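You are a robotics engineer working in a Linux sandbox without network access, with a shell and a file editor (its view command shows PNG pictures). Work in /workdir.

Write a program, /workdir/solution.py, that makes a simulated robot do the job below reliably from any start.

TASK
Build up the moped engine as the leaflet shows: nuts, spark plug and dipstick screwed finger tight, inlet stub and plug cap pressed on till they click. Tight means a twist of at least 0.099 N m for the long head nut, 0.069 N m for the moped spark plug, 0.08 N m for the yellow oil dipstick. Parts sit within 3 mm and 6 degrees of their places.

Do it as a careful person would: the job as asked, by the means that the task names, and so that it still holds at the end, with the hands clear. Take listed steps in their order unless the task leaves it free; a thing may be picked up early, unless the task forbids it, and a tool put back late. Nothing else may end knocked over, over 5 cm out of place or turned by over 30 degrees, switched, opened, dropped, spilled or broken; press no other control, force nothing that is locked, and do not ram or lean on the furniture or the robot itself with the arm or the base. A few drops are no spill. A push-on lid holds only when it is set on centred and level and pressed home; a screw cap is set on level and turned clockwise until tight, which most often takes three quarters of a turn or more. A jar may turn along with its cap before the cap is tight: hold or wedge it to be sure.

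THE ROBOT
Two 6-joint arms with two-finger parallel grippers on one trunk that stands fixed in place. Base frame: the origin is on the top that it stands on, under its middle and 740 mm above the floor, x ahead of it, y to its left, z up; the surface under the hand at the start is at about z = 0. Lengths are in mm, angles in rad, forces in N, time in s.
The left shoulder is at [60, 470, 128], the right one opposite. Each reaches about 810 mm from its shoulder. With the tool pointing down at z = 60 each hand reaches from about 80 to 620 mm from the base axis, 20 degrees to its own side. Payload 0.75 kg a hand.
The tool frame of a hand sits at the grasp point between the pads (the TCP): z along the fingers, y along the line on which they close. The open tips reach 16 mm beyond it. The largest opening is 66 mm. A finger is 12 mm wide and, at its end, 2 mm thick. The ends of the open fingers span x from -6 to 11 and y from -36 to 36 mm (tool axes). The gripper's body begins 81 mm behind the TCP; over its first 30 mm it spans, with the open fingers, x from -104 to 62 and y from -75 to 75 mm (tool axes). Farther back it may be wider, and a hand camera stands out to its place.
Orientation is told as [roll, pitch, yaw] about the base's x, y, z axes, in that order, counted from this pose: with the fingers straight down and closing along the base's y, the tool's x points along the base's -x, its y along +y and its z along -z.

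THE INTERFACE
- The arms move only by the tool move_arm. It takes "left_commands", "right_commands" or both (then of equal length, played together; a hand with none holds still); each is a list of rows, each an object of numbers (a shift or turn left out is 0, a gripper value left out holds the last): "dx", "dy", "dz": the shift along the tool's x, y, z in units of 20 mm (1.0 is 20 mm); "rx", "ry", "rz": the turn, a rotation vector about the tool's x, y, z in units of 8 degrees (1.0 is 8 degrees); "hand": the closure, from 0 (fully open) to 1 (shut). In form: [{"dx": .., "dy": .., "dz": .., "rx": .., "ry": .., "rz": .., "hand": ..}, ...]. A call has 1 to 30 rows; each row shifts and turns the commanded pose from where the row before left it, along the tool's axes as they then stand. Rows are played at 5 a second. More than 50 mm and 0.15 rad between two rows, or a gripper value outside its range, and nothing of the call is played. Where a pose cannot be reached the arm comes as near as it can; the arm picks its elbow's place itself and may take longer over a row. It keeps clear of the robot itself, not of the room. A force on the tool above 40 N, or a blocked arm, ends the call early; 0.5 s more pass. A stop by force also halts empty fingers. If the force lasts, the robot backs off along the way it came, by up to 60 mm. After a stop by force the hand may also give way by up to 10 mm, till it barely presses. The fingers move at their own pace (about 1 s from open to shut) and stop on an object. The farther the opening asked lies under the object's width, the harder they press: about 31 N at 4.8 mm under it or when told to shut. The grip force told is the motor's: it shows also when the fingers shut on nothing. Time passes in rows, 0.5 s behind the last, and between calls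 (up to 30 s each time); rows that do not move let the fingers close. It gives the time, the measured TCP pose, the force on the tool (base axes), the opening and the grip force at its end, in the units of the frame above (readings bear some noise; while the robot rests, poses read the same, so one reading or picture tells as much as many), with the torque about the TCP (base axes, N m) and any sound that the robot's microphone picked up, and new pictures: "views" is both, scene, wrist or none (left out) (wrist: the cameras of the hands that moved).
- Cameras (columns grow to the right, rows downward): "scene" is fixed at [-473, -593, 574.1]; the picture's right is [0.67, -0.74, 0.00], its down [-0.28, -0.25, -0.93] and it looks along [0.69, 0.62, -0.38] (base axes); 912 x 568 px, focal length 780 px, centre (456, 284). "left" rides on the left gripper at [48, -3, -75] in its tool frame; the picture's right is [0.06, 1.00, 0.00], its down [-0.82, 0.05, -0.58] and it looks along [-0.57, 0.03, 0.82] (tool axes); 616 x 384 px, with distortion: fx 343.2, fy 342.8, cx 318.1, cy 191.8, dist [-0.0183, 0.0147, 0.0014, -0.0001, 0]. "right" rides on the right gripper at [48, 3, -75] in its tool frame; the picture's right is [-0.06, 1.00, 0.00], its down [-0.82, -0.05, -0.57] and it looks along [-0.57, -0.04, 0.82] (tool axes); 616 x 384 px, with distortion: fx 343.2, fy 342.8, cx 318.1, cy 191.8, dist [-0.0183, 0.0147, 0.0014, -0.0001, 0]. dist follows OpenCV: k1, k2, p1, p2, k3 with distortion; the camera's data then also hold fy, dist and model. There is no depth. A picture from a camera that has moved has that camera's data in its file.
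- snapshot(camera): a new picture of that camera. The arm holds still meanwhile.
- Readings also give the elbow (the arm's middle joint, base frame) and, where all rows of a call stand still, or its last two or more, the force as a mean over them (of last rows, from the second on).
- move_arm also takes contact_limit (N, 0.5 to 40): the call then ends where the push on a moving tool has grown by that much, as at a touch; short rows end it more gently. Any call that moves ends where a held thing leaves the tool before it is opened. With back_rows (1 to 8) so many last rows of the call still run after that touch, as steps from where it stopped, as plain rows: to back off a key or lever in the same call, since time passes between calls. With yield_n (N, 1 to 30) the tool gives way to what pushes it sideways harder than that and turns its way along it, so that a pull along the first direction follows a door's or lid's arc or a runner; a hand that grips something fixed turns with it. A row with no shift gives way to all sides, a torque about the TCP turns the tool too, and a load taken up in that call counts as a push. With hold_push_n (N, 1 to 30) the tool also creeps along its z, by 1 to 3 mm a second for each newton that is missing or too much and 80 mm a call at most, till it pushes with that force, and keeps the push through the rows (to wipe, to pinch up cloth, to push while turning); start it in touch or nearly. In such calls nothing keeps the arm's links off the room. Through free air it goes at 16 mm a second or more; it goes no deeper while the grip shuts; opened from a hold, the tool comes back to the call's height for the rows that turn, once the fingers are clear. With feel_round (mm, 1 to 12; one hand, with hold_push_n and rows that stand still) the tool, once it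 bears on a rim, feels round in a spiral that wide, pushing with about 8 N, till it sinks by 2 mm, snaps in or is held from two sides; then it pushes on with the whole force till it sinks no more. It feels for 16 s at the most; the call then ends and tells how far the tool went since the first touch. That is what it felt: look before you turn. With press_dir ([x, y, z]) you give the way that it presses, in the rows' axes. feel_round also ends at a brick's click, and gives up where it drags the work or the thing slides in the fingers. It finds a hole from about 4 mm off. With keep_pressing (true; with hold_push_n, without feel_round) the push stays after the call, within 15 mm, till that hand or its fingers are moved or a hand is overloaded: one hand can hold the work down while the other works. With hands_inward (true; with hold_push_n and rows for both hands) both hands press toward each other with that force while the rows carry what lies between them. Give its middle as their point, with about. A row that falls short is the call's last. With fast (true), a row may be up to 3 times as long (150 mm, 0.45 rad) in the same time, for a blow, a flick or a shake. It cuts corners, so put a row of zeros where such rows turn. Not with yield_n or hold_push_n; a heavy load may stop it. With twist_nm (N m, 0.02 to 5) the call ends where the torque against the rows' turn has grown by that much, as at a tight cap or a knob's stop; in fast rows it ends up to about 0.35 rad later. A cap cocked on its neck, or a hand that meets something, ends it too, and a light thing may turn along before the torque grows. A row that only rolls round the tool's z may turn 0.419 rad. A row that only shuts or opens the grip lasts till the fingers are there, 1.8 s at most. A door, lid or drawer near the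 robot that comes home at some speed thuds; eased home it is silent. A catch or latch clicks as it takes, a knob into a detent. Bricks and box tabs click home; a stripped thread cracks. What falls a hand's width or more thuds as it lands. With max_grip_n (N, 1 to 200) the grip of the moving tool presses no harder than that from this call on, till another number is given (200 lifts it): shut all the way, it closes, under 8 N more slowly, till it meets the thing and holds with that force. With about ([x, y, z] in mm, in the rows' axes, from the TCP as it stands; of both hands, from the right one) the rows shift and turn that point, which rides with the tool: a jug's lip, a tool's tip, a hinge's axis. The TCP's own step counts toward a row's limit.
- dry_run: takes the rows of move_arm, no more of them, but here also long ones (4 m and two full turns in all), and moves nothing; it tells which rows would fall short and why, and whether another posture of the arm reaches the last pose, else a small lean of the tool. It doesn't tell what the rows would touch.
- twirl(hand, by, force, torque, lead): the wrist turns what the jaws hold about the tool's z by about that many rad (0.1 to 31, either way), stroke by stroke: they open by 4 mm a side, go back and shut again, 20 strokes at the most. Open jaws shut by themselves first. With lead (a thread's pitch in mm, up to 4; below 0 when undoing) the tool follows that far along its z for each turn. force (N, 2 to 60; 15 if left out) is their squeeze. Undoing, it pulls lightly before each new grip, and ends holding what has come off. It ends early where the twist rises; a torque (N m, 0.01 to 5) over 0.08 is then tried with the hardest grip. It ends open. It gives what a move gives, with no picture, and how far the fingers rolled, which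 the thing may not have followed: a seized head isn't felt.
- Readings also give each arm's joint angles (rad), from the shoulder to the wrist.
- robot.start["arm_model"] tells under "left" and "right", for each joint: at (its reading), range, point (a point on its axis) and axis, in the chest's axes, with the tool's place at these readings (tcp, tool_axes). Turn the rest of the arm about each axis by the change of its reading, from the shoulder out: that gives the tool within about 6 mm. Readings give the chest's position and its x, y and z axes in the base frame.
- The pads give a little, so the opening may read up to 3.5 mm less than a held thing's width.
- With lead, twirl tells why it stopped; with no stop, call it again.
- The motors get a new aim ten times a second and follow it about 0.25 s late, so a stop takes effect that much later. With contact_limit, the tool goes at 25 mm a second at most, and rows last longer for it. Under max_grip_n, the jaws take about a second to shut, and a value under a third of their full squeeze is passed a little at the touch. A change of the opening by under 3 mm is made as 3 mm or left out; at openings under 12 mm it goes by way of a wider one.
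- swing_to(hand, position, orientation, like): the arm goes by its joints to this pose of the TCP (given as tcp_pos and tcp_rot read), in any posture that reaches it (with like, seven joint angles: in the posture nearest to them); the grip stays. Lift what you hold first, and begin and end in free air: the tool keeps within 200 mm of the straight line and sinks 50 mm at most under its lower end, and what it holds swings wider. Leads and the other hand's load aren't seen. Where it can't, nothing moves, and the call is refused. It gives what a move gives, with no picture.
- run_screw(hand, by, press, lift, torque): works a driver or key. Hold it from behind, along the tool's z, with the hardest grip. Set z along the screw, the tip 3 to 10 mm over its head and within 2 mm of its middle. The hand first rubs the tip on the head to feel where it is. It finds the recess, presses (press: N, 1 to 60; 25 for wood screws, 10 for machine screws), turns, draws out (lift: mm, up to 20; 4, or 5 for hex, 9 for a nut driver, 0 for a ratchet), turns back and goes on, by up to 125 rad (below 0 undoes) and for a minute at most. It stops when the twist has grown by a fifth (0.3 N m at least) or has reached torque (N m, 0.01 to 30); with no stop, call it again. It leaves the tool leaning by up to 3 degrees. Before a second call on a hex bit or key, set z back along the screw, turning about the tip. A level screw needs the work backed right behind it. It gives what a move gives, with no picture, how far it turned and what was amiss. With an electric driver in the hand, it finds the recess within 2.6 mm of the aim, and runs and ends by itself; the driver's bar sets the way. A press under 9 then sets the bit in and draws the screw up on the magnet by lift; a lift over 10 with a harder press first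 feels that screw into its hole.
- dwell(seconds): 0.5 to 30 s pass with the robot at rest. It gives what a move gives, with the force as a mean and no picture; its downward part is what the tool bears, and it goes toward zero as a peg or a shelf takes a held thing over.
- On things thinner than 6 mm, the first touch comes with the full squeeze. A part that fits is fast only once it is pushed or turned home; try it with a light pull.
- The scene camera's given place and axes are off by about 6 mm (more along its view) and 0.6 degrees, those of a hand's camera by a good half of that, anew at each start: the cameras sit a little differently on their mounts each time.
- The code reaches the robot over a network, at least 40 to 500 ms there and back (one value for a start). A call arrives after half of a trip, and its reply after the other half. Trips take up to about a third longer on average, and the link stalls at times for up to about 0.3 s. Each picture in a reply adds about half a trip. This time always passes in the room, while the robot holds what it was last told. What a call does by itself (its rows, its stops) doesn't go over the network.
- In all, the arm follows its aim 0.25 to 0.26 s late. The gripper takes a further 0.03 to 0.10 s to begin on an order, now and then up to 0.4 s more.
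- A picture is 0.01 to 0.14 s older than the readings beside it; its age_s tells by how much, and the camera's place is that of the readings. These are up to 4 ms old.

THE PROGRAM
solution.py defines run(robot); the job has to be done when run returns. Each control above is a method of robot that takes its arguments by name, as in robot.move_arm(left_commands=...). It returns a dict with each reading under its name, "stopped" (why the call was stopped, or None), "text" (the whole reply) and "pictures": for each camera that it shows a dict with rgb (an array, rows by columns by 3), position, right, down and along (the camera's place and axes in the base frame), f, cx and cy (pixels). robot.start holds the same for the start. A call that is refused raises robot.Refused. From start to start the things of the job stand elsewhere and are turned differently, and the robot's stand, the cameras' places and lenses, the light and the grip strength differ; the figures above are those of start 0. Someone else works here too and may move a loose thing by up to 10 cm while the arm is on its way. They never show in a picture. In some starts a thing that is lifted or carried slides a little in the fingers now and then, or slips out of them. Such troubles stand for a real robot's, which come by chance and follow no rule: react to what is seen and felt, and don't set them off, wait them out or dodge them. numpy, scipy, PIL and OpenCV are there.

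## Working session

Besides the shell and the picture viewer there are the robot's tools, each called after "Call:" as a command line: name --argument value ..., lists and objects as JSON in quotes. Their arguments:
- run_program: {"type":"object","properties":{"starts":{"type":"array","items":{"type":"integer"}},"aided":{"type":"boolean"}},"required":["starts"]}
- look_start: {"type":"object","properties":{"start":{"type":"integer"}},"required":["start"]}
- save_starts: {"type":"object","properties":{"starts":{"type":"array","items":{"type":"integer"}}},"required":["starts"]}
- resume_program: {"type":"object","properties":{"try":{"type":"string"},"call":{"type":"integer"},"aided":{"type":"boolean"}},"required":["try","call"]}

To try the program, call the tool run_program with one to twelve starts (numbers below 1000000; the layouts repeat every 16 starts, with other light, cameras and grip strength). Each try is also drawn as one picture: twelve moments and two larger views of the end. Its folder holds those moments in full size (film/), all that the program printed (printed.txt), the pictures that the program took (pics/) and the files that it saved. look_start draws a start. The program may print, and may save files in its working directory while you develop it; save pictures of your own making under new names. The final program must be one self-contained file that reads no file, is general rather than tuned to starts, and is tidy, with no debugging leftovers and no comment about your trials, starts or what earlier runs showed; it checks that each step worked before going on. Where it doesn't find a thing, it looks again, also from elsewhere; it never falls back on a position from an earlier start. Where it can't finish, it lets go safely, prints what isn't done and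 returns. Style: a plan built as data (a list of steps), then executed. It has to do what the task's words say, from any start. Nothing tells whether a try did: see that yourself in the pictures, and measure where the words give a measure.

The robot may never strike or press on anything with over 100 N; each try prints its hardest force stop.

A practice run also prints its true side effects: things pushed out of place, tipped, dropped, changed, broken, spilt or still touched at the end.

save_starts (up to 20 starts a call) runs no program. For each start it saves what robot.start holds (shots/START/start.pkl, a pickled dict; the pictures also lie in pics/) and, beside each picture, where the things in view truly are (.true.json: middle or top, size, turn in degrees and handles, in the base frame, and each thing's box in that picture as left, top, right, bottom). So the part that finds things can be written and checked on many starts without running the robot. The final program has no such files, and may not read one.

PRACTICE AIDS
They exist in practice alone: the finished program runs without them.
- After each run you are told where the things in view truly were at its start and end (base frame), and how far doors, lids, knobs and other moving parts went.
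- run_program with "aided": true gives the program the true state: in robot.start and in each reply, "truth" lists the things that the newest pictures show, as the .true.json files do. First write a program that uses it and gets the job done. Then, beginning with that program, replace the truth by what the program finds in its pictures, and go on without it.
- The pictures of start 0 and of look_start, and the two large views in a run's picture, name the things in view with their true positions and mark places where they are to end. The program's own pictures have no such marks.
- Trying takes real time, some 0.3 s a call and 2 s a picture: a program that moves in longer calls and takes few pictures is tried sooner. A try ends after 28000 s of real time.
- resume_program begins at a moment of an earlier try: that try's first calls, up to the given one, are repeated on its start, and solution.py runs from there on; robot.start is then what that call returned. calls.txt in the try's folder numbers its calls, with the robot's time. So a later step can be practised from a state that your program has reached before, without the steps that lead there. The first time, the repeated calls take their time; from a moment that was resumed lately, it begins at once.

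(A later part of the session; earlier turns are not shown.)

```bash
cd /workdir && cat src/68_plan.py src/70_choice.py src/75_bench.py
```

```text
# ---------------------------------------------------------------- the plan

class Step:
    """One part to be mounted, with its underside at this place of the engine's frame.

    It meets its guide, the thing that it is lined up with, at the height entry above that place, and is lowered
    to the height drop. There it is let go, pressed home, or screwed down to a twist on a thread of this pitch.
    """

    def __init__(self, kind, place, entry, drop=0.0, guide=ENGINE, fixing="lay", pitch=0.0, twist=0.0):
        self.kind, self.seat, self.entry, self.drop, self.guide = kind, pose(place), entry, drop, guide
        self.fixing, self.pitch, self.twist = fixing, pitch, twist
        self.turns = kind.turns if fixing == "lay" and kind.turns else 24


PLAN = [
    Step(REED, (0, POCKET, 66), entry=24),
    Step(STUB, (0, POCKET, 96), entry=15, guide=REED, fixing="press"),
    Step(DIPSTICK, (0, FILLER, 75), entry=26, drop=5, fixing="screw", pitch=1.5, twist=0.08),
    Step(BASE_GASKET, (0, 0, 100), entry=110, drop=28),
    Step(BARREL, (0, 0, 102), entry=108),
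    Step(HEAD_GASKET, (0, 0, 172), entry=38, drop=4),
    Step(HEAD, (0, 0, 174), entry=36),
    *(Step(WASHER, (x, y, 195), entry=15, drop=3) for x, y in STUDS),
    *(Step(NUT, (x, y, 198), entry=12, drop=6, fixing="screw", pitch=1.0, twist=0.099) for x, y in STUDS),
    Step(PLUG, (0, 0, 178), entry=11, drop=5, guide=HEAD, fixing="screw", pitch=1.25, twist=0.069),
    Step(CAP, (0, 0, 220), entry=16, guide=PLUG, fixing="press"),
]


# ------------------------------------------------------ choosing how to move

HOVER = 8.0
STANDOFF = 32.0


def best_seat(arm, step, engine, held, opening, space, needed=0.0):
    """The turn of the step's seat at which this hold suits the arm best, with a score, or None."""
    options = []
    for k in range(step.turns):
        seat = engine.T @ step.seat @ turn(Z, 2 * np.pi * k / step.turns)
        low, high = (seat @ shift(z=height) @ inv(held) for height in (step.drop, step.entry + HOVER + 4))
        score = comfort(arm, low) + comfort(arm, high)
        if score > -np.inf:
            room = space.clearance(shift(z=2) @ low, hand_clouds(round(opening)))
            if room > needed:
                options.append((score + min(room, 8) / 3, seat))
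    return max(options, key=lambda option: option[0], default=None)


def mounting_grips(arm, step, engine, space):
    """The grips with which the arm can mount the step's part."""
    def fits(grip):
        return best_seat(arm, step, engine, inv(grip.T), min(grip.width + 8, WIDEST), space, 1) is not None

    grips = [grip for grip in top_grips(step.kind) if grip.upright or not HOLDS[step.kind].stands]
    return grips * fits(grips[0]) if step.turns > 4 else list(filter(fits, grips))


def meeting(giver, taker, kind, held, width, grips, space, tries=400):
    """Where in the air the taker can take over the part: its pose, the end taken and one of the grips; or None."""
    giving = inv(held)
    hand = Space([(hand_shape(round(width)), giving), (hand_shape(round(width + 10)), giving @ shift(z=-10))], table=False)
    grips = [(min(hand.clearance(end @ grip.T @ shift(z=-back), hand_clouds(round(grip.width + 12))) for back in (0, 25)), end, grip)
             for end in ends_of(kind, np.eye(4)) for grip in grips
             if grip.upright and grip.T[:3, 2] @ end[:3, :3].T @ giving[:3, 2] < 0.5]
    grips = sorted((option for option in grips if option[0] > 1), key=lambda option: -option[0])[:8]
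    random, options = np.random.default_rng(0), []
    for k in range(tries * bool(grips)):
        room, end, grip = grips[k % len(grips)]
        taking = end @ grip.T
        between = frame(taking[:3, 3], giving[:3, 2] - taking[:3, 2], giving[:3, 2] + taking[:3, 2] + giving[:3, 0] / 50)
        place = frame(random.uniform((150, -120, 170), (300, 120, 360)), Y * SIDE[taker.hand], -Z)
        T = nudge(place, random.normal(0, (0, 0, 0, 0.3, 0.45, 0.5))) @ inv(between)
        score = comfort(giver, T @ giving) + comfort(taker, T @ taking)
        if score > -np.inf:
            options.append((score + comfort(taker, T @ taking @ shift(z=-45)) + min(room, 4) / 4 - T[2, 3] / 500, T, end, grip))
    for score, T, end, grip in sorted(options, key=lambda option: -option[0])[:20]:
        tools = (T @ giving, T @ giving @ shift(z=-50), T @ end @ grip.T, T @ end @ grip.T @ shift(z=-45))
        if score > -5 and all(space.clearance(tool, hand_clouds(30)) > 20 for tool in tools):
            return T, end, grip
    return None


def parking(arm, picked, space):
    """A pose on the table, in reach of both arms, at which the arm can leave its load much as it was picked."""
    shape, axis = arm.load.kind.shape, picked[:3, 2]
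    tilt = angle_between(axis, Z)
    squared = turn(np.cross(Z, axis), np.round(tilt / (np.pi / 2)) * np.pi / 2 - tilt) if abs(axis[2]) < 0.9999 else np.eye(4)
    ample = max(70, shape.radius + 35)
    spots = [(min(space.free_round(x, y), ample) / 12 + sum(comfort(a, tool_at((x, y, 40))) for a in arm.team.values())
              - norm((x - 160, y + 30 * SIDE[arm.hand])) / 100, x, y) for x in range(80, 330, 12) for y in range(-120, 121, 12)]
    corners = np.r_[shape.corners, apply(inv(arm.held) @ shift(z=1.5), np.concatenate(fingers(arm.width + 10)))]
    for lying, (_, x, y) in product((squared @ picked, picked, DOWN @ arm.held), sorted(spots, reverse=True)[:30]):
        lowest = apply(lying, corners)[:, 2].min()
        lying, options = pose(-apply(lying, shape.middle) * (1, 1, 0) - Z * lowest) @ lying, []
        for yaw in np.radians(range(0, 360, 30)):
            T = shift(x, y) @ turn(Z, yaw) @ lying
            tool = T @ inv(arm.held)
            score = comfort(arm, tool) + comfort(arm, shift(z=STANDOFF) @ tool)
            if score > -np.inf and space.leeway(arm, shift(z=8) @ tool, hand_clouds(round(arm.width + 12)) + carried(arm)[-1:]) > 4:
                options.append((score, T))
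        if options:
            return max(options, key=lambda option: option[0])[1]
    raise Trouble("there is no room to put a part down")


def best_pick(part, final, space, bare, needed):
    """The score, arm, grip, opening and pose of the part with which it gets to its seat most surely.

    final gives each arm's mounting grips; space holds all but the part, and bare only what is mounted;
    needed is the least room beside the fingers.
    Best is a grip that can mount the part; next come a part that is left upright or handed over to be taken
    again, and last one that is laid aside as it is.
    """
    kind, holds, options, best = part.kind, HOLDS[part.kind], [], (-np.inf,)
    own = Space([(kind.shape, np.eye(4))], table=False)
    for T in ends_of(kind, part.T):
        for grip in [*top_grips(kind), *other_grips(kind, T)]:
            tool = T @ grip.T
            for arm in final if tool[2, 2] < -0.6 else ():
                ease = comfort(arm, tool) - 4 * (1 + tool[2, 2]) - 6 * tool[2, 1] ** 2
                ease -= sum(1 + 2 * (norm(gap(tool, missed)[3:]) < 10 * DEG) for who, missed in part.misses if who is arm)
                if grip.waist is holds.top:
                    ease -= (not grip.upright) * (1 + 2 * kind.flat) + (0 if grip in final[arm] else 3 if holds.stands else 20)
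                else:
                    ease -= 4 if final[arm.other] and grip.waist in holds.low else 10
                if ease > -np.inf:
                    options.append((ease, arm, T, grip))
    for ease, arm, T, deepest in sorted(options, key=lambda option: -option[0]):
        if ease < best[0]:
            break
        top = deepest.waist is holds.top or kind.flat
        grip = next((grip for grip in deepest.shallower()
                     if space.clearance(T @ shift(z=4.5 * top) @ grip.T, hand_clouds(round(grip.width + 4))) > needed
                     and (top or own.clearance(grip.T, hand_clouds(round(grip.width + 2))) > -0.3)), None)
        if grip:
            room, opening = widest_room(space, T @ grip.T @ shift(z=-4 - 4 * top), grip.width)
            before = T @ grip.T @ shift(z=-STANDOFF)
            score = ease + comfort(arm, before) - max(4 - room, 0) ** 2 / 3 - max(5.5 - grip.depth, 0) / 2 * (not top)
            if kind.flat and space.clearance(T @ grip.T, hand_clouds(round(grip.width))) < 2:
                score -= 2
            if not top and min(own.clearance(grip.T @ shift(x), hand_clouds(round(grip.width + 2))) for x in (-2, 2)) < -0.3:
                score -= 1.5
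            if score > best[0] and space.clearance(before, hand_clouds(opening)) > 1 and space.leeway(arm, T @ grip.T, []) > 2:
                if final[arm.other] and grip.waist in holds.low and \
                        not meeting(arm, arm.other, kind, inv(grip.T), grip.width, final[arm.other], bare, 100):
                    score -= 6
                if score > best[0] and not arm.barred(shift(z=-2) @ T @ grip.T) and not arm.barred(before):
                    best = score, arm, grip, opening, T
    return best if len(best) > 1 else None


# --------------------------------------------------------------- the bench

# Where each hand looks from at first: x, y, z, and yaw and pitch in degrees.
SURVEY = {
    "left": [(250, 480, 260, 0, 20), (330, 350, 280, -40, -15), (380, 300, 270, -70, 15), (250, 300, 270, 0, 20),
             (140, 320, 250, -50, 15), (130, 200, 260, 0, 25), (140, 130, 250, -65, 20), (250, 130, 280, 0, 20),
             (350, 150, 275, -35, 8), (250, 100, 290, 20, -20), (300, 200, 280, 50, -5), (350, 250, 275, -80, 0)],
    "right": [(250, -330, 250, 0, 20), (420, -300, 230, 0, 20), (330, -250, 260, 50, -15), (380, -180, 255, 60, 10),
              (350, -140, 260, 25, 10), (250, -120, 270, 0, 20), (140, -130, 250, 65, 20), (130, -170, 260, 0, 25),
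              (140, -320, 250, 50, 15), (250, -100, 290, 10, -20), (300, -200, 260, 90, 0), (330, -200, 260, -50, -5)]}
LOOSE = [BARREL, HEAD, BASE_GASKET, HEAD_GASKET, CAP, DIPSTICK, REED, STUB, PLUG, WASHER, NUT]
LEDGES = (8, 22, 42, 70, 92, 102, 144, 172, 186, 210)


def outlook(arm, point, yaw, pitch, distance, sight=(-0.3, 0, 1)):
    """The pose of the tool from which its camera has the point at that distance along the line of sight."""
    return tool_at(point, yaw, pitch) @ pose(-arm.mount[:3, 3] - unit(sight) * distance)


def outlooks(arm, thing, pitches=(-15, 10), first=0):
    """Poses of the tool from which its camera looks at a thing from near by."""
    return [outlook(arm, thing.middle, yaw * DEG, pitch * DEG, distance + 0.8 * thing.kind.shape.radius)
            for yaw, pitch, distance in product(range(first, 360, 30), pitches, (140, 200, 280))]


def area_round(point, radius):
    """The spans of x and y that lie within that radius of a point, and in or near the work area."""
    return np.array([np.clip(np.clip(at, low, high) + np.array([-radius, radius]), low - 70, high + 70)
                     for at, (low, high) in zip(point, WORK_AREA)])


class Bench:
    """The two arms, and what is known of the things before them."""

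    def __init__(self, robot):
        self.arms = {}
        for hand in SIDE:
            self.arms[hand] = Arm(robot, hand, self.arms)
        self.things, self.engine, self.random = [], None, np.random.default_rng(0)

    def add(self, kind, T):
        self.things.append(Thing(kind, T))
        return self.things[-1]

    def others(self, *without):
        return [thing for thing in self.things if thing not in without and not thing.lost]

    def screens(self, arm, *without):
        """What can hide a thing from the arm's camera."""
        return screens_of(self.others(*without)) + arm_shapes(arm.other)

    def space(self, arm, *without):
        """What the arm has to keep clear of."""
        return Space(self.screens(arm, arm.load, *without))

    def travel(self, arm, goal, look=False):
        arm.go(*route(arm, goal, self.space(arm), carried(arm)), look=look)

    def retire(self, arm):
        if norm(gap(arm.tool, arm.home)[:3]) > 30:
            self.travel(arm, arm.home)

    def survey(self, rise=0.0):
        """Looks over the whole bench, calibrates the arms by that, and finds the things."""
        views, self.things = [], [Thing(STAND, np.eye(4))]
        for arm in self.arms.values():
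            arm.anchor(arm.home)
        for hand, arm in self.arms.items():
            for x, y, z, yaw, pitch in SURVEY[hand]:
                arm.go(tool_at((x, y, z + rise), yaw * DEG, pitch * DEG), look=True)
                views.append(arm.view)
            arm.go(arm.home)
        calibrate(self.arms, views)
        for arm in self.arms.values():
            balance_colours(arm, views)
        engines = [sighting.T for sighting in find(ENGINE, views, self.things) if sighting.merit > 0.6 * CREDIBLE]
        if not engines:
            raise Trouble("the engine is not to be found")
        self.engine = self.add(ENGINE, engines[0])
        self.engine.mounted = True
        self.add(NEXT_JOB, self.engine.T)
        behind = self.engine.middle[:2, None] + [(60, 260), (-250, 250)]
        leaflets = find(LEAFLET, views, self.things, behind, places=1)
        if not leaflets:
            raise Trouble("the leaflet is not to be found")
        self.add(LEAFLET, leaflets[0].T)
        for kind in [BOARD, RACK] + LOOSE:
            count = max(1, sum(step.kind is kind for step in PLAN))
            found = [s.T for s in find(kind, views, self.others(), places=2 * count + 3) if s.merit > 0.8 * CREDIBLE]
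            for k in range(count):
                self.add(kind, found[k] if k < len(found) else self.engine.T).lost = k >= len(found)
        level = levelling([thing for thing in self.others() if thing.kind in (ENGINE, BOARD, RACK, BARREL, HEAD)])
        for arm in self.arms.values():
            arm.base = level @ arm.base
        for thing in self.things[1:]:
            thing.T = level @ thing.T

    def look_from(self, arm, poses, shape, T, without, count=2, probes=None):
        """Takes pictures of a shape at T from those of the tool's poses that show it best and from different sides."""
        probes = apply(T, shape.points[::len(shape.points) // 40 + 1] if probes is None else probes)
        target, screens, space = probes.mean(0), self.screens(arm, arm.load, without), self.space(arm)
        options, views = [], []
        for tool in poses:
            ease = comfort(arm, tool)
            if ease > -2:
                view = arm.preview(tool)
                shown = view.shows(probes, screens).mean()
                if shown > 0.15 and space.leeway(arm, tool, carried(arm)) > 8:
                    options.append((np.log(shown ** 1.5 / norm(view.eye - target)) + ease / 4, view.eye - target, tool))
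        while options and len(views) < count:
            def worth(option):
                apart = min([angle_between(option[1], view.eye - target) for view in views] + [0.6])
                return option[0] + np.log(apart + 0.05) - arm.length(arm.tool, option[2]) / 2500

            tool = options.pop(np.argmax([worth(option) for option in options]))[2]
            try:
                stops = route(arm, tool, space, carried(arm))
            except Trouble:
                continue
            arm.go(*stops, look=True)
            views.append(arm.view)
        return views

    def inspect(self, arm, thing, count=2):
        """Pictures of a thing from near by; the other hand takes them where this one cannot."""
        for arm in (arm, arm.other):
            self.retire(arm.other)
            poses = outlooks(arm, thing, first=self.random.integers(30) * thing.lost)
            views = self.look_from(arm, poses, thing.kind.shape, thing.T, thing, count)
            if views:
                return views
        return []

    def orient(self, arm, barrel):
        """Looks round the barrel until it is plain on which side its exhaust is."""
        sides, views = [barrel.T @ turn(Z, quarters * np.pi / 2) for quarters in (0, 1, -1, 2)], []
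        for side in sides:
            barrel.T = side
            views += self.look_from(arm, outlooks(arm, barrel, (-35, -20)), EXHAUST, side, None, 1)
            fits = [fit(EXHAUST, T, views, (1, 1, 1, 0.01, 0.01, 0.02), 3.0, self.screens(arm, barrel))[1:] for T in sides]
            (quality, pixels), barrel.T = max(zip(fits, sides), key=lambda option: (option[0][0] - 0.3) * option[0][1])
            if quality > 0.4 and pixels > 150:
                return

    def sightings(self, part, views, radius, ledges=(), evidence=-np.inf):
        """Poses at which the views show a loose part lying within that radius of where it was, the likeliest first."""
        if not views:
            return []
        kind, others = part.kind, self.others(part)
        screens = screens_of(others)
        space, found = Space(screens), find(kind, views, others, area_round(part.middle, radius), 3 if radius < 100 else 7, ledges)
        found.append(weightiest(kind, [slide(kind.shape, part.T, views, 4, screens)[1]], views, screens))
        found = [s for s in found if s.credible and s.evidence > evidence
                 and space.clearance(s.T, [(kind.shape.cloud, 0)]) < 7 and not space.buries(s.middle + 6 * Z, 1.5)]
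        poses = [at_rest(kind, s.T) for s in sorted(found, key=lambda s: -s.weight)]
        return [T @ turn(Z, np.pi / 2 * round(yaw_of(inv(T) @ part.T) * 2 / np.pi) * (kind is BARREL)) for T in poses]

    def confirm(self, part, views):
        """Finds from views from near by whether a loose part lies about where it is thought to, and notes where."""
        lowest = apply(part.T, part.kind.shape.corners)[:, 2].min()
        ledges = [lowest] if part.lost or lowest > 50 else []
        poses = self.sightings(part, views, part.kind.shape.radius + 25, ledges, 110 if part.lost else -np.inf)
        part.T, part.lost = (poses[0], False) if poses else (part.T, True)
        return not part.lost

    def nearest_arm(self, point):
        return min(self.arms.values(), key=lambda arm: norm(point - SHOULDER[arm.hand]))

    def comb(self, part, radius, views, count=4):
        """Further pictures of those places within that radius of a lost part that the views show least."""
        screens, chosen = screens_of(self.others(part)), []
        space, spots = Space(screens), self.random.uniform(*area_round(part.middle, 0.8 * radius).T, (400, 2))
        places = np.array([(x, y, z + 3) for (x, y), z in product(spots, (0, 12, *LEDGES)) if space.bears((x, y, z))]).reshape(-1, 3)

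        def shown(view):
            return view.shows(places, screens) * np.minimum(330 / norm(places - view.eye, axis=1), 1) ** 2

        options, seen = [], sum(map(shown, views), np.zeros(len(places)))
        for arm, place in product(self.arms.values(), places[:350]):
            yaw, pitch, distance = self.random.uniform((-np.pi, -0.5, min(100 + radius, 220)), (np.pi, 0.45, 400))
            tool = outlook(arm, place, yaw, pitch, distance)
            over_bench = tool[2, 3] > 110 and all(low < at < high for at, (low, high) in zip(tool[:2, 3], WORK_AREA))
            if over_bench and comfort(arm, tool) > -2 and space.leeway(arm, tool, carried(arm)) > 20:
                options.append((arm, tool, shown(arm.preview(tool))))
        for _ in range(min(count, len(options))):
            arm, tool, showing = options.pop(np.argmax([showing @ 0.35 ** seen for _, _, showing in options]))
            chosen.append((arm, tool))
            seen += showing
        for arm, tool in sorted(chosen, key=lambda choice: choice[0].hand):
            self.retire(arm.other)
            try:
                self.travel(arm, tool, look=True)
            except Trouble:
                continue
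            yield arm.view

    def locate(self, arm, part):
        """Makes sure of where a loose part lies; if it is gone, looks ever farther round."""
        if not part.lost and self.confirm(part, self.inspect(arm, part)):
            return
        last, views, tried = part.T, [], []
        for radius in (70, 130, 200, 300, 450, 700, 1200):
            views += list(self.comb(part, radius, views))
            for T in self.sightings(part, views, radius, LEDGES)[:4]:
                part.T = T
                if sum(norm(part.middle - place) < 12 for place in tried) < 2:
                    tried.append(part.middle)
                    close = self.inspect(self.nearest_arm(part.middle), part, 3)
                    if self.confirm(part, close):
                        return
                    views += close
            part.T = last
        raise Trouble(f"the {part.kind.name} is not to be found")
```

```bash
cd /workdir && cat src/80_hands.py
```

```text
# --------------------------------------------------- taking and passing parts

def spins(kind):
    """Turns about its axis by which a part may have rolled in the fingers."""
    return [turn(Z, spin * DEG) for spin in ((0, 20, -20) if kind.small and kind.turns else (0,))]


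def hold_axes(arm):
    """In the tool's frame: the way across the load, the way that the fingers close, and the load's axis."""
    return frame(Z, Y, arm.grasped[:3, 2])[:3, [1, 2, 0]]


def differs(arm, held, distance, angle):
    """Tells whether the load sits off that pose in the fingers by more than this distance or tilt."""
    return norm(apply(arm.held, arm.grip.at) - apply(held, arm.grip.at)) > distance or \
        angle_between(arm.held[:3, 2], held[:3, 2]) > angle


def refit_held(arm, slide=0.4):
    """Finds from the arm's last picture how its load sits in the fingers, and tells how well that fits."""
    kind, views, pivot = arm.load.kind, [arm.view.in_hand()], pose(arm.grip.at)

    def refit(starts, *spread):
        spread += (0.2 if kind.small and kind.turns else 0.03,)
        return max((fit(kind.shape, T, views, spread, 5.0, axes=hold_axes(arm), pivot=arm.grip.at)[:2] for T in starts),
                   key=lambda result: result[1])

    T, quality = refit((arm.grasped @ spin for spin in spins(kind)), 1.5, 0.8, slide, 0.008, 0.012)
    if quality < max(0.85 * arm.match, 0.5):
        if kind.small:
            slid, better = refit((shift(x) @ T for x in (0, -2.5, 2.5)), 1.5, 0.8, 1.2, 0.008, 0.03)
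        else:
            turns = product(np.radians(range(-12, 13, 6)), np.radians(range(-8, 9, 4)))
            slid, better = refit((nudge(T @ pivot, np.r_[0, 0, 0, 0, angles]) @ inv(pivot) for angles in turns), 2, 0.8, 2, 0.02, 0.06)
        if better > quality + 0.08:
            arm.grasped, T, quality = slid, slid, better
    if kind.turns == 6:
        T = T @ turn(Z, -round(yaw_of(inv(arm.grasped) @ T) * 3 / np.pi) * np.pi / 3)
    arm.held, arm.load.T, arm.match = T, arm.tool @ T, quality
    return quality


def witness(bench, arm):
    """Has the other hand look at the load from the side, which shows if it has slid or tilted in the fingers."""
    part, helper, pivot, grasped = arm.load, arm.other, pose(arm.grip.at), arm.grasped
    poses, holder = [], Space(arm_shapes(arm), table=False)
    for yaw, pitch, distance in product(np.radians(range(0, 360, 20)), np.radians((-35, -20, 0)), (170, 220, 280, 350)):
        post = outlook(helper, part.middle, yaw, pitch, distance, (-0.8, 0, 1))
        side = unit(apply(post, helper.mount[:3, 3]) - part.middle)
        if abs(side @ arm.tool[:3, 1]) > 0.45 and side @ unit(SHOULDER[helper.hand] - part.middle) > 0.15 \
                and holder.leeway(helper, post, carried(helper)) > 18:
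            poses.append(post)
    views = bench.look_from(helper, poses, part.kind.shape, part.T, part)
    tool, spread = arm.tool, (2, 1.2, 2, 0.02, 0.1, 0.2 if part.kind.small and part.kind.turns else 0.02)
    screens = bench.screens(helper, part) + [(finger_shape(round(arm.width)), tool, 1.2)]

    def refit(x=0.0, z=0.0, tilt=0.0):
        start = tool @ nudge(arm.held @ pivot, np.array([x, 0, z, 0, tilt, 0])) @ inv(pivot)
        return fit(part.kind.shape, start, views, spread, 4.0, screens, tool[:3, :3] @ hold_axes(arm), arm.grip.at)

    if views:
        stayed = best_fit(part.kind, [refit()], views, screens)
        starts = product((-4, 0, 4), (-4, 0, 4), (-0.5, -0.25, 0, 0.25, 0.5))
        slid = best_fit(part.kind, [refit(*start) for start in starts], views, screens)
        T, merit = slid if slid[1] > stayed[1] + 0.05 else stayed
        if merit > CREDIBLE * (1.8 if part.kind is WASHER else 0.8) and differs(arm, inv(tool) @ T, 3.2, 3.5 * DEG):
            before, arm.grasped = arm.match, inv(tool) @ T
            if refit_held(arm, slide=1.2) > before - 0.04:
                arm.grasped = arm.held
            else:
                arm.grasped = grasped
                refit_held(arm)
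    bench.retire(helper)


def check_hold(bench, arm, closely=False):
    """Finds how the load sits in the fingers; the other hand helps where the arm's own picture leaves doubt."""
    before, grasped = arm.match, arm.grasped
    if refit_held(arm) < max(0.8 * before, 0.4) or closely or arm.load.kind.small and arm.grasped is not grasped:
        witness(bench, arm)


def askew(arm, distance, angle):
    return differs(arm, inv(arm.grip.T), distance, angle)


def close_on(arm, part, T, grip):
    """Goes in to a part at pose T, shuts the fingers on it, and gives its pose in the hand."""
    goal = T @ grip.T
    arm.go(goal @ shift(z=-grip.depth - 10))
    arm.settle(goal @ shift(z=-grip.depth - 10), 1.2)
    opening, on_table = arm.opening, apply(goal, Z * TIP)[2] < -1
    for short in (4.5, 3, 1.5, 0) if on_table and not part.kind.small else (0,):
        arm.go(goal @ shift(z=-short), free=False)
        if arm.bears_down:
            break
    if apply(inv(goal), arm.tool[:3, 3])[2] > -4 - 3 * part.kind.flat:
        arm.set_fingers(0, HOLDS[part.kind].squeeze)
        if grip.waist.least < arm.width < grip.width + 2.5:
            pivot, planned = pose(grip.at), inv(grip.T)
            off = gap(planned @ pivot, inv(arm.tool) @ T @ pivot) * (1, 0, 1, 0, 1, 0)
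            if on_table and part.kind.flat:
                off[2] = -HOLDS[part.kind].top.z
            return nudge(planned @ pivot, off) @ inv(pivot)
        arm.set_fingers(opening)
    arm.draw_back(goal, STANDOFF)
    raise Trouble(f"the fingers missed the {part.kind.name}")


def let_go(arm, back=STANDOFF, margin=5):
    """Opens the fingers a little and draws them off the load."""
    tool = arm.tool
    arm.release()
    arm.set_fingers(max(arm.width, arm.grip.width) + 2 * margin)
    arm.draw_back(tool, back)


def last_look(bench, arm, part, T, grip, spread):
    """Goes to where the hand sets in for a grip on a part at T, and gives the part's pose as seen from there."""
    bench.travel(arm, T @ grip.T @ shift(z=-STANDOFF), look=True)
    screens, held = bench.screens(arm, part), arm.other.load is part
    seen, quality, _ = max((fit(part.kind.shape, T @ spin, [arm.view], spread, 5.0, screens, T[:3, :3] if held else np.eye(3))
                            for spin in spins(part.kind)[:3 if held else 1]), key=lambda result: result[1])
    if quality < CREDIBLE:
        raise Trouble(f"the {part.kind.name} is not where it was")
    return spun_like(part.kind, seen, T)


def take(bench, arm, part, grip, opening):
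    """Picks up a loose part."""
    bench.retire(arm.other)
    arm.set_fingers(opening)
    part.misses.append((arm, part.T @ grip.T))
    part.T = at_rest(part.kind, last_look(bench, arm, part, part.T, grip, (1.5, 1.5, 0.5, 0.02, 0.02, 0.04)))
    on_engine = part.middle[2] > 90
    if part.kind.small or part.picked is None:
        part.picked = part.T
    arm.hold(part, grip, close_on(arm, part, part.T, grip))
    part.misses = []
    arm.go(shift(z=STANDOFF) @ arm.tool if on_engine else arm.tool @ shift(z=-STANDOFF), look=True, free=False)
    refit_held(arm)


def hand_over(bench, giver, T, end, grip):
    """Passes the giver's load, held up at pose T, to the other hand."""
    taker, part = giver.other, giver.load
    bench.travel(giver, T @ inv(giver.held), look=True)
    check_hold(bench, giver, closely=True)
    taker.set_fingers(grip.width + 12)
    seen = last_look(bench, taker, part, part.T @ end, grip, (1, 1, 1, 0.03, 0.03, 0.2))
    held = close_on(taker, part, seen, grip)
    let_go(giver, back=50)
    taker.hold(part, grip, held)
    bench.retire(giver)
    taker.look()
    refit_held(taker)


def come_down(bench, arm, goal):
    """Takes the load to a pose close over something, from above, and has a picture taken there."""
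    above = [T for T in (shift(z=z) @ goal for z in (16, 8)) if comfort(arm, T) > -2][:1]
    arm.go(*route(arm, (above or [goal])[0], bench.space(arm), carried(arm)), *[goal] * len(above), look=True)


def park(bench, arm, in_the_open=False):
    """Leaves the load on the table where both arms get at it; a large one goes back to its first place if it can."""
    def suits(spot):
        tool = spot @ inv(arm.held)
        return comfort(arm, tool) + comfort(arm, shift(z=20) @ tool) + min(space.clearance(tool, hand_clouds(round(arm.width))), 4)

    part, space = arm.load, bench.space(arm)
    turns = 0 if part.kind.small or in_the_open else part.kind.turns
    spot = max((part.picked @ turn(Z, 2 * np.pi * k / turns) for k in range(turns)), key=suits, default=None)
    if spot is None or suits(spot) == -np.inf:
        upright = arm.grip.waist is HOLDS[part.kind].top and HOLDS[part.kind].stands
        spot = parking(arm, np.eye(4) if upright else part.picked, space)
    come_down(bench, arm, shift(z=12) @ spot @ inv(arm.held))
    check_hold(bench, arm)
    arm.go(shift(z=-0.5) @ spot @ inv(arm.held), pace=0.6, free=False)
    let_go(arm)
    part.T = at_rest(part.kind, part.T)


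def bare_space(bench):
    return Space(screens_of(thing for thing in bench.things if thing.mounted or thing.kind in (LEAFLET, STAND)))


def final_grips(bench, step):
    return {arm: mounting_grips(arm, step, bench.engine, bare_space(bench)) for arm in bench.arms.values()}


def pick_for(bench, part, final, shapes=()):
    """The best pick for a part among the other things and these further shapes, or None; at need the fingers may graze."""
    space, bare = Space([*screens_of(bench.others(part)), *shapes]), bare_space(bench)
    return None if part.lost else best_pick(part, final, space, bare, 0.3) or best_pick(part, final, space, bare, -0.9)


def choose_part(bench, step):
    """The loose part of the step's kind that is best to get at."""
    parts, final = [thing for thing in bench.things if thing.kind is step.kind and not thing.mounted], final_grips(bench, step)
    return parts[0] if len(parts) == 1 else max(parts, key=lambda part: (pick_for(bench, part, final) or [-np.inf])[0])


def ways_out(bench, part, final, space):
    """Level shifts over what a part lies on, each with the score of picking it up at its end."""
    T, cloud, ways = part.T, apply(part.T, part.kind.shape.cloud), []
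    core = [(0.8 * cloud + 0.2 * part.middle + Z, 0)]
    ground = np.r_[part.middle[:2], cloud[:, 2].min() - 11]
    needed = min(space.clearance(np.eye(4), core), 0) - 0.1
    for way in map(heading, np.radians(range(0, 360, 15))):
        reach = 0
        while reach < 60 and space.clearance(pose(way * (reach + 2)), core) > needed and space.buries(ground + way * (reach + 7)):
            reach += 2
        for distance in range(reach, 3, -max(reach // 4, 3)):
            part.T = pose(way * distance) @ T
            pick = pick_for(bench, part, final)
            ways += [(pick[0] - distance / 50, way * distance)] if pick else []
    part.T = T
    return ways


def drag_out(bench, part, final, least):
    """Draws a cornered part to where a pick scores at least so much, with the tips of the shut fingers pressed on its top.

    Tells whether there was such a way.
    """
    space, hand, options = Space(screens_of(bench.others(part))), hand_clouds(0), []
    ways = sorted((way for way in ways_out(bench, part, final, space) if way[0] > least), key=lambda way: -way[0])[:12]
    top = np.r_[part.middle[:2], apply(part.T, part.kind.shape.corners)[:, 2].max()]
    for yaw, toward, side, lean, off in bench.random.uniform(0, (*[2 * np.pi] * 3, 1, 5 * part.kind.flat), (1500 * bool(ways), 5)):
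        leaning = turn(heading(toward), lean ** 2) @ tool_at((0, 0, 0), yaw)
        tips = apply(leaning, np.concatenate(fingers(0)))
        tool = pose(top + off * heading(side) - tips[tips[:, 2] < tips[:, 2].min() + 1].mean(0)) @ leaning
        ease, arm = max(((comfort(arm, tool) - off / 3, arm) for arm in bench.arms.values()), key=lambda option: option[0])
        room = min(space.leeway(arm, tool @ shift(z=-back), hand) for back in (0, 12, STANDOFF)) if ease > -3 else 0
        for score, way in ways if room > 0.5 else ():
            tightest = min(room, 3, *(space.leeway(arm, pose(way * share) @ tool, hand) for share in (0.25, 0.5, 0.75, 1)))
            options += [(score / 2 + ease + tightest, arm, tool, way)] if tightest > -0.5 else []
    if options:
        _, arm, tool, way = max(options, key=lambda option: option[0])
        bench.retire(arm.other)
        arm.set_fingers(0)
        bench.travel(arm, tool @ shift(z=-STANDOFF))
        arm.go(tool @ shift(z=-8))
        arm.settle(tool @ shift(z=-8))
        arm.go(tool, push=-6 * Z)
        down = gap(tool, arm.tool)[2] - 6
        arm.go(pose(way + 3 * unit(way) + down * Z) @ tool, pose(way + 4 * Z) @ tool, pace=0.5, free=False)
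        arm.draw_back(arm.tool, STANDOFF)
        part.T = pose(0.6 * way) @ part.T
        bench.locate(arm, part)
    return bool(options)


def fetch(bench, part, final):
    """Finds a loose part and picks it up; gives the arm that has it."""
    pick = pick_for(bench, part, final)
    arm = pick[1] if pick else bench.nearest_arm(part.middle)
    bench.locate(arm, part)
    if part.kind is BARREL:
        bench.orient(arm, part)
    for drags_left in (2, 1, 0):
        pick, on_engine = pick_for(bench, part, final), part.middle[2] > 90
        cornered = part.kind.small and (pick is None or part.kind.flat and (on_engine or not pick[2].upright) or on_engine and part.misses)
        if not (drags_left and cornered and drag_out(bench, part, final, pick[0] + 1 if pick else -np.inf)):
            break
    if pick is None:
        raise Trouble(f"no hand can get at the {part.kind.name}")
    _, arm, grip, opening, part.T = pick
    take(bench, arm, part, grip, opening)
    return arm


def bring(bench, step, part):
    """Gets the part into a hand that can mount it, and gives that arm."""
    final = final_grips(bench, step)
    for _ in range(5):
        arm = next((arm for arm in bench.arms.values() if arm.load), None) or fetch(bench, part, final)
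        if arm.load is part and arm.grip in final[arm]:
            return arm
        place = arm.load is part and arm.grip.waist in HOLDS[step.kind].low and \
            meeting(arm, arm.other, step.kind, arm.held, arm.grip.width, final[arm.other], Space(screens_of(bench.others(part))))
        if place:
            hand_over(bench, arm, *place)
        else:
            park(bench, arm, in_the_open=True)
    raise Trouble(f"the {step.kind.name} does not get into the right hand")
```

```bash
cd /workdir && cat src/85_mount.py src/90_run.py
```

```text
# ---------------------------------------------------------------- mounting

WRIST_FRICTION = 0.04
HARD_DOWN = 0.25


def guide_of(bench, step):
    return next(thing for thing in bench.things if thing.kind is step.guide and thing.mounted)


def line_up(bench, arm, step):
    """Looks at the step's guide with the part in hand, and gives the part's seat."""
    bench.retire(arm.other)
    found = best_seat(arm, step, bench.engine, arm.held, min(arm.width + 10, WIDEST), bench.space(arm))
    if found is None:
        park(bench, arm)
        raise Trouble(f"the {step.kind.name} cannot be brought to its seat")
    seat, guide = found[1], guide_of(bench, step)
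    mouth = apply(inv(guide.T) @ seat, Z * step.entry)
    shape = guide.kind.shape.around(mouth, 30 if step.kind.small else 75)
    hover = seat @ shift(z=step.entry) @ inv(arm.held)
    asides = [(-12, 0), (15, 40), (15, -40)] if step.kind.small else [(0, 0), (0, 85), (0, -85), (40, 0)]
    poses = [shift(z=height) @ hover @ turn(Z, roll * DEG) @ shift(x, y)
             for height in (16, 30, 45) for roll in (0, 35, -35, 70, -70) for x, y in asides]
    views = bench.look_from(arm, poses, shape, guide.T, guide, 3 if step.kind.small else 2,
                            mouth + circle(9, 2, n=12) if step.kind.small else None)
    T = fit(shape, guide.T, views, (1.5, 1.5, 1, 0.004, 0.004, 0.015), 6.0, bench.screens(arm, guide, arm.load), pivot=mouth)[0]
    return T @ inv(guide.T) @ seat


def height_over(seat, arm):
    return apply(inv(seat), arm.load.T[:3, 3])[2]


def sunk(step, part):
    """How far the whole underside of the part lies below the mouth of its guide."""
    corners = step.kind.shape.corners
    return step.entry - apply(inv(part.seat) @ part.T, corners[corners[:, 2] < 0.5])[:, 2].max()


def enter(bench, arm, step, seat):
    """Brings the part onto its guide; where it bears on the rim, it is led round in circles until it sinks."""
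    def tool(height, aside=0.0):
        return seat @ pose(Z * (step.entry + height) + aside) @ inv(arm.held)

    def check(closely=False):
        check_hold(bench, arm, closely)
        if step.kind.small and askew(arm, 5, (22 if step.kind.flat else 10) * DEG):
            raise Trouble(f"the {step.kind.name} sits askew in the fingers")

    part = arm.load
    come_down(bench, arm, tool(HOVER))
    check(closely=step.kind.small and not step.kind.flat)
    part.seat, part.fitter, part.fast, arm.heard, held = seat, arm, False, "", arm.held
    arm.go(tool(4))
    arm.settle(tool(4))
    for radius in (0, 1.5, 3):
        angles = np.radians(range(0, 420, 60)) if radius else []
        arm.go(*(tool(-8, radius * heading(a)) for a in angles), tool(-8), pace=1 if radius else 0.6, free=False, look=True)
        check()
        part.guided = sunk(step, part) > 3.3
        if part.guided:
            return
        if not step.kind.small and differs(arm, held, 4, 4 * DEG):
            break
    raise Trouble(f"the {step.kind.name} does not go in")


def take_again(bench, step, part):
    """Takes hold of a part that is on its guide but not home, and gives the arm."""
    space, final = Space(screens_of(bench.others(part))), final_grips(bench, step)
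    part.seat = frame(part.seat[:3, 3], part.seat[:3, 2], part.T[:3, 0])
    rise = apply(inv(part.seat), part.T[:3, 3])[2]
    back = shift(z=-max(STANDOFF, step.entry - rise))
    options = [(comfort(arm, tool) + comfort(arm, tool @ back) + min(room, 4) / 2 + (arm is part.fitter), arm, grip, opening)
               for arm in final for grip in final[arm] for tool in [part.T @ grip.T]
               for room, opening in [widest_room(space, part.seat @ shift(z=step.drop + 2) @ grip.T, grip.width)]]
    _, arm, grip, opening = max(options, key=lambda option: option[0])
    bench.retire(arm.other)
    arm.set_fingers(opening)
    bench.travel(arm, part.T @ grip.T @ back)
    part.guided = False
    arm.hold(part, grip, close_on(arm, part, part.T, grip))
    part.guided = True
    return arm


def lower(arm, step):
    """Lets the part down its guide, and eases it on for the last few millimetres."""
    seat = arm.load.seat
    heights = [step.drop + 2] * int(height_over(seat, arm) > step.drop + 5) + [step.drop - 2.5]
    arm.go(*(seat @ shift(z=z) @ inv(arm.held) for z in heights), pace=0.6, free=False)


def leave(arm, step):
    """Lets go of the part on its guide, and draws the hand up and away."""
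    arm.go(arm.tool, free=False)
    let_go(arm, back=max(STANDOFF, step.entry - step.drop), margin=4)


def clicked(arm):
    return "snap" in arm.heard or "click" in arm.heard


def press(arm, step, part):
    """Presses the part home, ever harder, and tells whether it clicked."""
    arm.set_fingers(0)
    for push in (8, 14, 20, 25, 30, 34, 38, 42):
        arm.go(part.seat @ inv(arm.held), push=-Z * push)
        if clicked(arm) or arm.wrench[2] > 31 or height_over(part.seat, arm) < -7:
            break
    arm.go(arm.tool, free=False)
    return clicked(arm)


def screw(arm, step, part):
    """Turns the part down stroke by stroke, and tells whether it got tight."""
    waist, corners, notch, seat = arm.grip.waist, step.kind.shape.corners, 2 * np.pi / step.kind.turns, part.seat
    widest = 2 * norm(corners[corners[:, 2] > waist.z, :2], axis=1).max()
    height = np.clip(height_over(seat, arm), 0, step.drop + 1)

    def on_axis():
        return frame(apply(seat, Z * (max(height, 0) + 2 + waist.z + TIP)), -seat[:3, 2], arm.tool[:3, 0])

    def grip_anew(back, off=0.0):
        arm.go(arm.tool, free=False)
        arm.release()
        arm.set_fingers(widest + (20 if back else 9))
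        if back:
            arm.go(shift(z=2) @ on_axis(), free=False)
            arm.roll(-back)
        arm.go(on_axis() @ shift(-off))
        arm.set_fingers(0)
        if not waist.width - 5 < arm.width < widest + 4:
            raise Trouble(f"the {step.kind.name} is not between the fingers")

    def tighten():
        """Turns on in small steps, through the rising twist, until the part is hard down or the fingers slip."""
        twists = []
        for _ in range(2):
            grip_anew(notch * (arm.q[5] > 2.3), PAD)
            for _ in range(11):
                arm.roll(0.04, off=PAD)
                twists.append(arm.wrench[5] - WRIST_FRICTION)
                if twists[-1] > HARD_DOWN:
                    return True
            if np.mean(sorted(twists)[-4:]) < 0.8 * step.twist:
                return False
        return np.mean(sorted(twists)[-6:]) > 1.3 * step.twist

    while height > -2.5 * step.pitch:
        angle = 2.85 - arm.q[5]
        advance = step.pitch * angle / (2 * np.pi)
        arm.go(arm.tool, push=-3 * Z)
        start = arm.q[5]
        stopped = arm.roll(angle, advance, twist_nm=0.8 * step.twist)["stopped"]
        height -= max(advance * (arm.q[5] - start) / angle, 0.3)
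        if (stopped or arm.wrench[5] - WRIST_FRICTION > step.twist) and tighten():
            return True
        grip_anew((arm.q[5] + 2.85) // notch * notch)
    return False


FIXINGS = {"press": press, "screw": screw}


def sits(bench, step, part):
    """Looks at a part that was lowered to its seat, notes where it is, and tells whether it sits there."""
    kind, seat, arm = step.kind, part.seat, part.fitter
    part.T = seated = seat if step.fixing == "lay" else frame(seat[:3, 3], seat[:3, 2], part.T[:3, 0])
    part.lost, needed = False, CREDIBLE * (0.8 if part.guided else 1.5)
    views, screens = bench.inspect(arm, part), screens_of(bench.others(part))

    def look_for(starts, spread):
        return best_fit(kind, [fit(kind.shape, T, views, spread, 6.0, screens) for T in starts], views, screens)

    turns = np.arange(0, 2 * np.pi / kind.turns - 0.01, 0.35) if step.fixing == "screw" else [0]
    T, merit = look_for((seated @ shift(z=z) @ turn(Z, spin) for z in (0, 3.5, 7) for spin in turns), (1.5, 1.5, 2, 0.04, 0.04, 0.2))
    off = apply(inv(seat), T[:3, 3]) / (1.7 if step.fixing == "press" and part.fast else 1)
    if merit > needed and norm(off[:2]) < 4.5 and off[2] < 2.8 and angle_between(T[:3, 2], seat[:3, 2]) < 5 * DEG:
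        part.T = frame(T[:3, 3], seat[:3, 2], T[:3, 0])
        return True
    tilts = (0.22, 0.45) if kind.flat else (0.27,) * kind.small
    leans = [np.eye(4)] + [turn(heading(k * np.pi / 4), tilt) for k in range(8) for tilt in tilts]
    starts = [T] + [seated @ shift(z=z) @ lean for z in np.arange(4, step.entry + 5, 4) for lean in leans]
    T, merit = look_for(starts, (2, 2, 3, 0.15, 0.15, 0.3))
    part.T, part.lost = (T, False) if merit > max(needed, CREDIBLE) else (seated, True)
    return False


def on_guide(step, part):
    off = apply(inv(part.seat), part.T[:3, 3])
    return norm(off[:2]) < 4 and sunk(step, part) > 0 and angle_between(part.T[:3, 2], Z) < (30 if step.kind.flat else 10) * DEG


def check_mounted(bench, step, part):
    """Raises Trouble unless the part is on its seat and fast; notes where it is instead."""
    if not sits(bench, step, part):
        if part.lost:
            bench.locate(part.fitter, part)
        part.guided, part.fast = on_guide(step, part), False
        if not part.guided:
            part.seat = None
        raise Trouble(f"the {step.kind.name} does not sit on its seat")
    part.guided = True
    if step.fixing in FIXINGS and not part.fast:
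        raise Trouble(f"the {step.kind.name} is not fast")
    part.mounted = True


def mount(bench, step, part):
    """One go at getting the part onto its seat and fast."""
    if part.guided:
        arm = take_again(bench, step, part)
    else:
        arm = bring(bench, step, part)
        enter(bench, arm, step, line_up(bench, arm, step))
        if step.fixing in FIXINGS and askew(arm, 2.5, 3.5 * DEG):
            lower(arm, step)
            leave(arm, step)
            arm = take_again(bench, step, part)
    lower(arm, step)
    if step.fixing in FIXINGS:
        part.fast |= FIXINGS[step.fixing](arm, step, part)
    leave(arm, step)


# ------------------------------------------------------------------ the job

ATTEMPTS = 10


def back_off(bench, step, part):
    """After a trouble: gets the hands into free air. A part that is not on its guide is put down, if it is small or askew."""
    seat = bench.engine.T @ step.seat
    if part.lost and part.seat is None and norm((part.middle - seat[:3, 3])[:2]) < 60:
        part.seat, part.fitter = seat, bench.nearest_arm(seat[:3, 3])
    for arm in sorted(bench.arms.values(), key=lambda arm: bool(arm.load)):
        if arm.load and part.guided:
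            leave(arm, step)
        elif arm.load:
            if part.seat is not None:
                arm.go(shift(z=max(step.entry + HOVER - height_over(part.seat, arm), 0)) @ arm.tool, free=False)
                part.seat = None
            bench.retire(arm.other)
            arm.look()
            check_hold(bench, arm, closely=True)
            if part.kind.small or askew(arm, 3.5, 3.5 * DEG):
                park(bench, arm)
        else:
            if arm.opening == 0:
                arm.set_fingers(arm.width + 10)
            if bench.space(arm).clearance(arm.tool, carried(arm)) < 8:
                arm.draw_back(arm.tool, STANDOFF)


def succeeds(action, *arguments):
    try:
        action(*arguments)
    except Trouble as trouble:
        print(f"Trouble: {trouble}.")
        return False
    return True


def make_room(bench, step):
    """Sets aside those parts for a step that the earlier steps would box in."""
    final, built = final_grips(bench, step), [(s.kind.shape, bench.engine.T @ s.seat) for s in PLAN[:PLAN.index(step)]]
    for part in [thing for thing in bench.things if thing.kind is step.kind]:
        for _ in range(3):
            now, later = pick_for(bench, part, final), pick_for(bench, part, final, built)
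            if not now or later and later[0] > now[0] - 1.4:
                break
            if not succeeds(lambda: park(bench, fetch(bench, part, final))):
                succeeds(back_off, bench, step, part)


def carry_out(bench, step):
    """Works at a step until it is done, or has failed too often."""
    part = choose_part(bench, step)
    for _ in range(ATTEMPTS):
        unseen = part.lost and part.seat is not None
        if not unseen and not succeeds(mount, bench, step, part):
            succeeds(back_off, bench, step, part)
        in_hand = any(arm.load for arm in bench.arms.values())
        if part.seat is not None and not in_hand and succeeds(check_mounted, bench, step, part):
            return
    raise Trouble(f"the {step.kind.name} could not be mounted")


def stand_down(bench, arm):
    """Puts down what the hand still holds, at need right below it, and takes the hand away."""
    if arm.load and not succeeds(park, bench, arm) and arm.load:
        space, tool = bench.space(arm), arm.tool
        while space.clearance(shift(z=-2) @ tool, carried(arm)) > -1 and arm.joints(shift(z=-2) @ tool) is not None:
            tool = shift(z=-2) @ tool
        arm.go(tool, pace=0.6, free=False)
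        let_go(arm)
    bench.retire(arm)


def run(robot):
    bench, left = Bench(robot), list(PLAN)
    if succeeds(bench.survey) or succeeds(bench.survey, 25):
        for step in {step.kind: step for step in reversed(PLAN[1:]) if step.kind.small}.values():
            make_room(bench, step)
        while left and succeeds(carry_out, bench, left[0]):
            left.pop(0)
    for arm in bench.arms.values():
        succeeds(stand_down, bench, arm)
    print("Not done: " + ", ".join(step.kind.name for step in left) + "." if left else "The engine is built up.")
```

```bash
cd /workdir && awk 'length>128{print FILENAME":"FNR": "length}' src/*.py; cat exp/drop2.py; cat exp/full.py; cat RESUME; python3 -m pyflakes lib.py 2>&1 | head
```

```text
src/30_arm.py:155: 132
src/50_parts.py:36: 130
src/50_parts.py:56: 135
src/50_parts.py:61: 132
src/50_parts.py:90: 141
src/55_find.py:244: 132
src/60_room.py:7: 132
src/60_room.py:129: 130
src/65_grips.py:33: 147
src/70_choice.py:36: 133
src/70_choice.py:73: 132
src/75_bench.py:153: 131
src/75_bench.py:175: 133
src/80_hands.py:36: 135
src/80_hands.py:171: 131
src/80_hands.py:214: 130
src/80_hands.py:232: 131
src/80_hands.py:266: 139
src/80_hands.py:284: 129
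src/85_mount.py:180: 133

STATE={'drop':False}
_rng=np.random.default_rng(int(os.getcwd().split('start')[-1])+int(os.path.basename(os.getcwd())[:3]))
class Done(Exception): pass
_line_up=line_up
def line_up(bench,arm,step):
    if step.kind not in (WASHER,NUT,PLUG,CAP): return _line_up(bench,arm,step)
    if not STATE['drop']:
        park(bench,arm); raise Done
    bench.retire(arm.other)
    found=best_seat(arm,step,bench.engine,arm.held,min(arm.width+10,WIDEST),bench.space(arm))
    if found is None: park(bench,arm); raise Trouble('no seat')
    hover=found[1]@shift(z=step.entry)@inv(arm.held); space=bench.space(arm)
    for _ in range(200):
        T=shift(*_rng.uniform((-35,-55,16),(45,35,45)))@hover@turn(Z,_rng.uniform(-1.2,1.2))
        if comfort(arm,T)>-2 and space.leeway(arm,T,carried(arm))>8: break
    bench.travel(arm,T)
    part=arm.load; arm.release(); arm.set_fingers(arm.width+10); part.lost=True; STATE['drop']=False; REC.since=REC.n
    note('DROP',part.kind.name,part.middle.round()); _print(f'<{part.kind.name[-3:]}{REC.n}',end=' '); checkpoint(bench,'dropped '+part.kind.name)
    raise Trouble('dropped')
FIXINGS['screw']=lambda *a: True
_sits2=sits
def sits(b,step,part): return step.fixing=='screw' and part.guided and not part.lost or _sits2(b,step,part)
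_print2=print
def print(*a,**k):
    if a and (a[0]=='Trouble: dropped.' or 'does not sit' in str(a[0])): note(*a); return
    _print2(*a,**k)
_drag=drag_out
def drag_out(b,part,*a):
    r=_drag(b,part,*a); _print('DRAG' if r else 'nodrag',end=' '); note('drag',r); return r
def stray(b,part):
    c=[np.array(c) for c in truly(part.kind) if all(norm(t.middle-c)>9 for t in b.things if t.kind is part.kind and t is not part)]
    return c[0] if c else None
def run(robot):
    global ATTEMPTS
    b,resumed=begin(robot,Bench); t0=time.time(); N=int(os.getcwd().split('start')[-1])
    try:
        if not resumed:
            b.survey(); checkpoint(b,'survey')
            for step in {step.kind: step for step in reversed(PLAN[1:]) if step.kind.small}.values(): make_room(b,step)
        for step in PLAN[:7]:
            if (N in (9,10,13) or step.kind not in (STUB,DIPSTICK)) and not any(t.kind is step.kind and t.mounted for t in b.things): carry_out(b,step)
        ATTEMPTS=4
        for kind in (WASHER,NUT,WASHER,PLUG,WASHER,NUT,WASHER,NUT,WASHER,NUT,WASHER,NUT):
            if time.time()-t0>65*60: break
            steps=[s for s in PLAN if s.kind is kind and not any(t.kind in(WASHER,NUT) and t.mounted and norm((t.middle-apply(b.engine.T,s.seat[:3,3]))[:2])<12 for t in b.things)]
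            if not steps or all(t.mounted for t in b.things if t.kind is kind): continue
            step=steps[_rng.integers(len(steps))]; STATE['drop']=True; REC.since=REC.n; STATE['gone']=0
            part=choose_part(b,step)
            try: carry_out(b,step)
            except Done: _print('ok>',end=' '); part.seat=None
            except (Trouble,Gone) as e:
                c=stray(b,part); _print(f'\nFAILED {step.kind.name} {REC.n}',c is not None and apply(inv(b.engine.T),c).round())
                for arm in b.arms.values(): succeeds(stand_down,b,arm)
                part.mounted=True
                if part.lost and c is not None: part.T,part.lost=pose(c-part.kind.shape.middle),False
        print('END')
    except Trouble as e: print('GAVE UP',e)
    except Exception: traceback.print_exc(file=sys.stdout); return
    for arm in b.arms.values(): succeeds(stand_down,b,arm)
class Gone(Exception): pass
_locate=Bench.locate
def locate(b,arm,part):
    try: return _locate(b,arm,part)
    except Trouble as e:
        if 'not to be found' in str(e): note('GONE'); _print('GONE',end=' '); raise Gone
        raise
Bench.locate=locate

def run(robot):
    b,resumed=begin(robot,Bench)
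    try:
        if not resumed:
            b.survey(); checkpoint(b,'survey')
            for step in {step.kind: step for step in reversed(PLAN[1:]) if step.kind.small}.values(): make_room(b,step)
            checkpoint(b,'room')
        done=sum(t.mounted for t in b.things)-1
        for step in PLAN[done:]: carry_out(b,step)
        print('ALL DONE')
    except Trouble as e: print('GAVE UP',e)
    except Exception: traceback.print_exc(file=sys.stdout); return
    for arm in b.arms.values(): succeeds(stand_down,b,arm)
/workdir/runs/044_start49/ck/599.pkl
python3.13: No module named pyflakes
```

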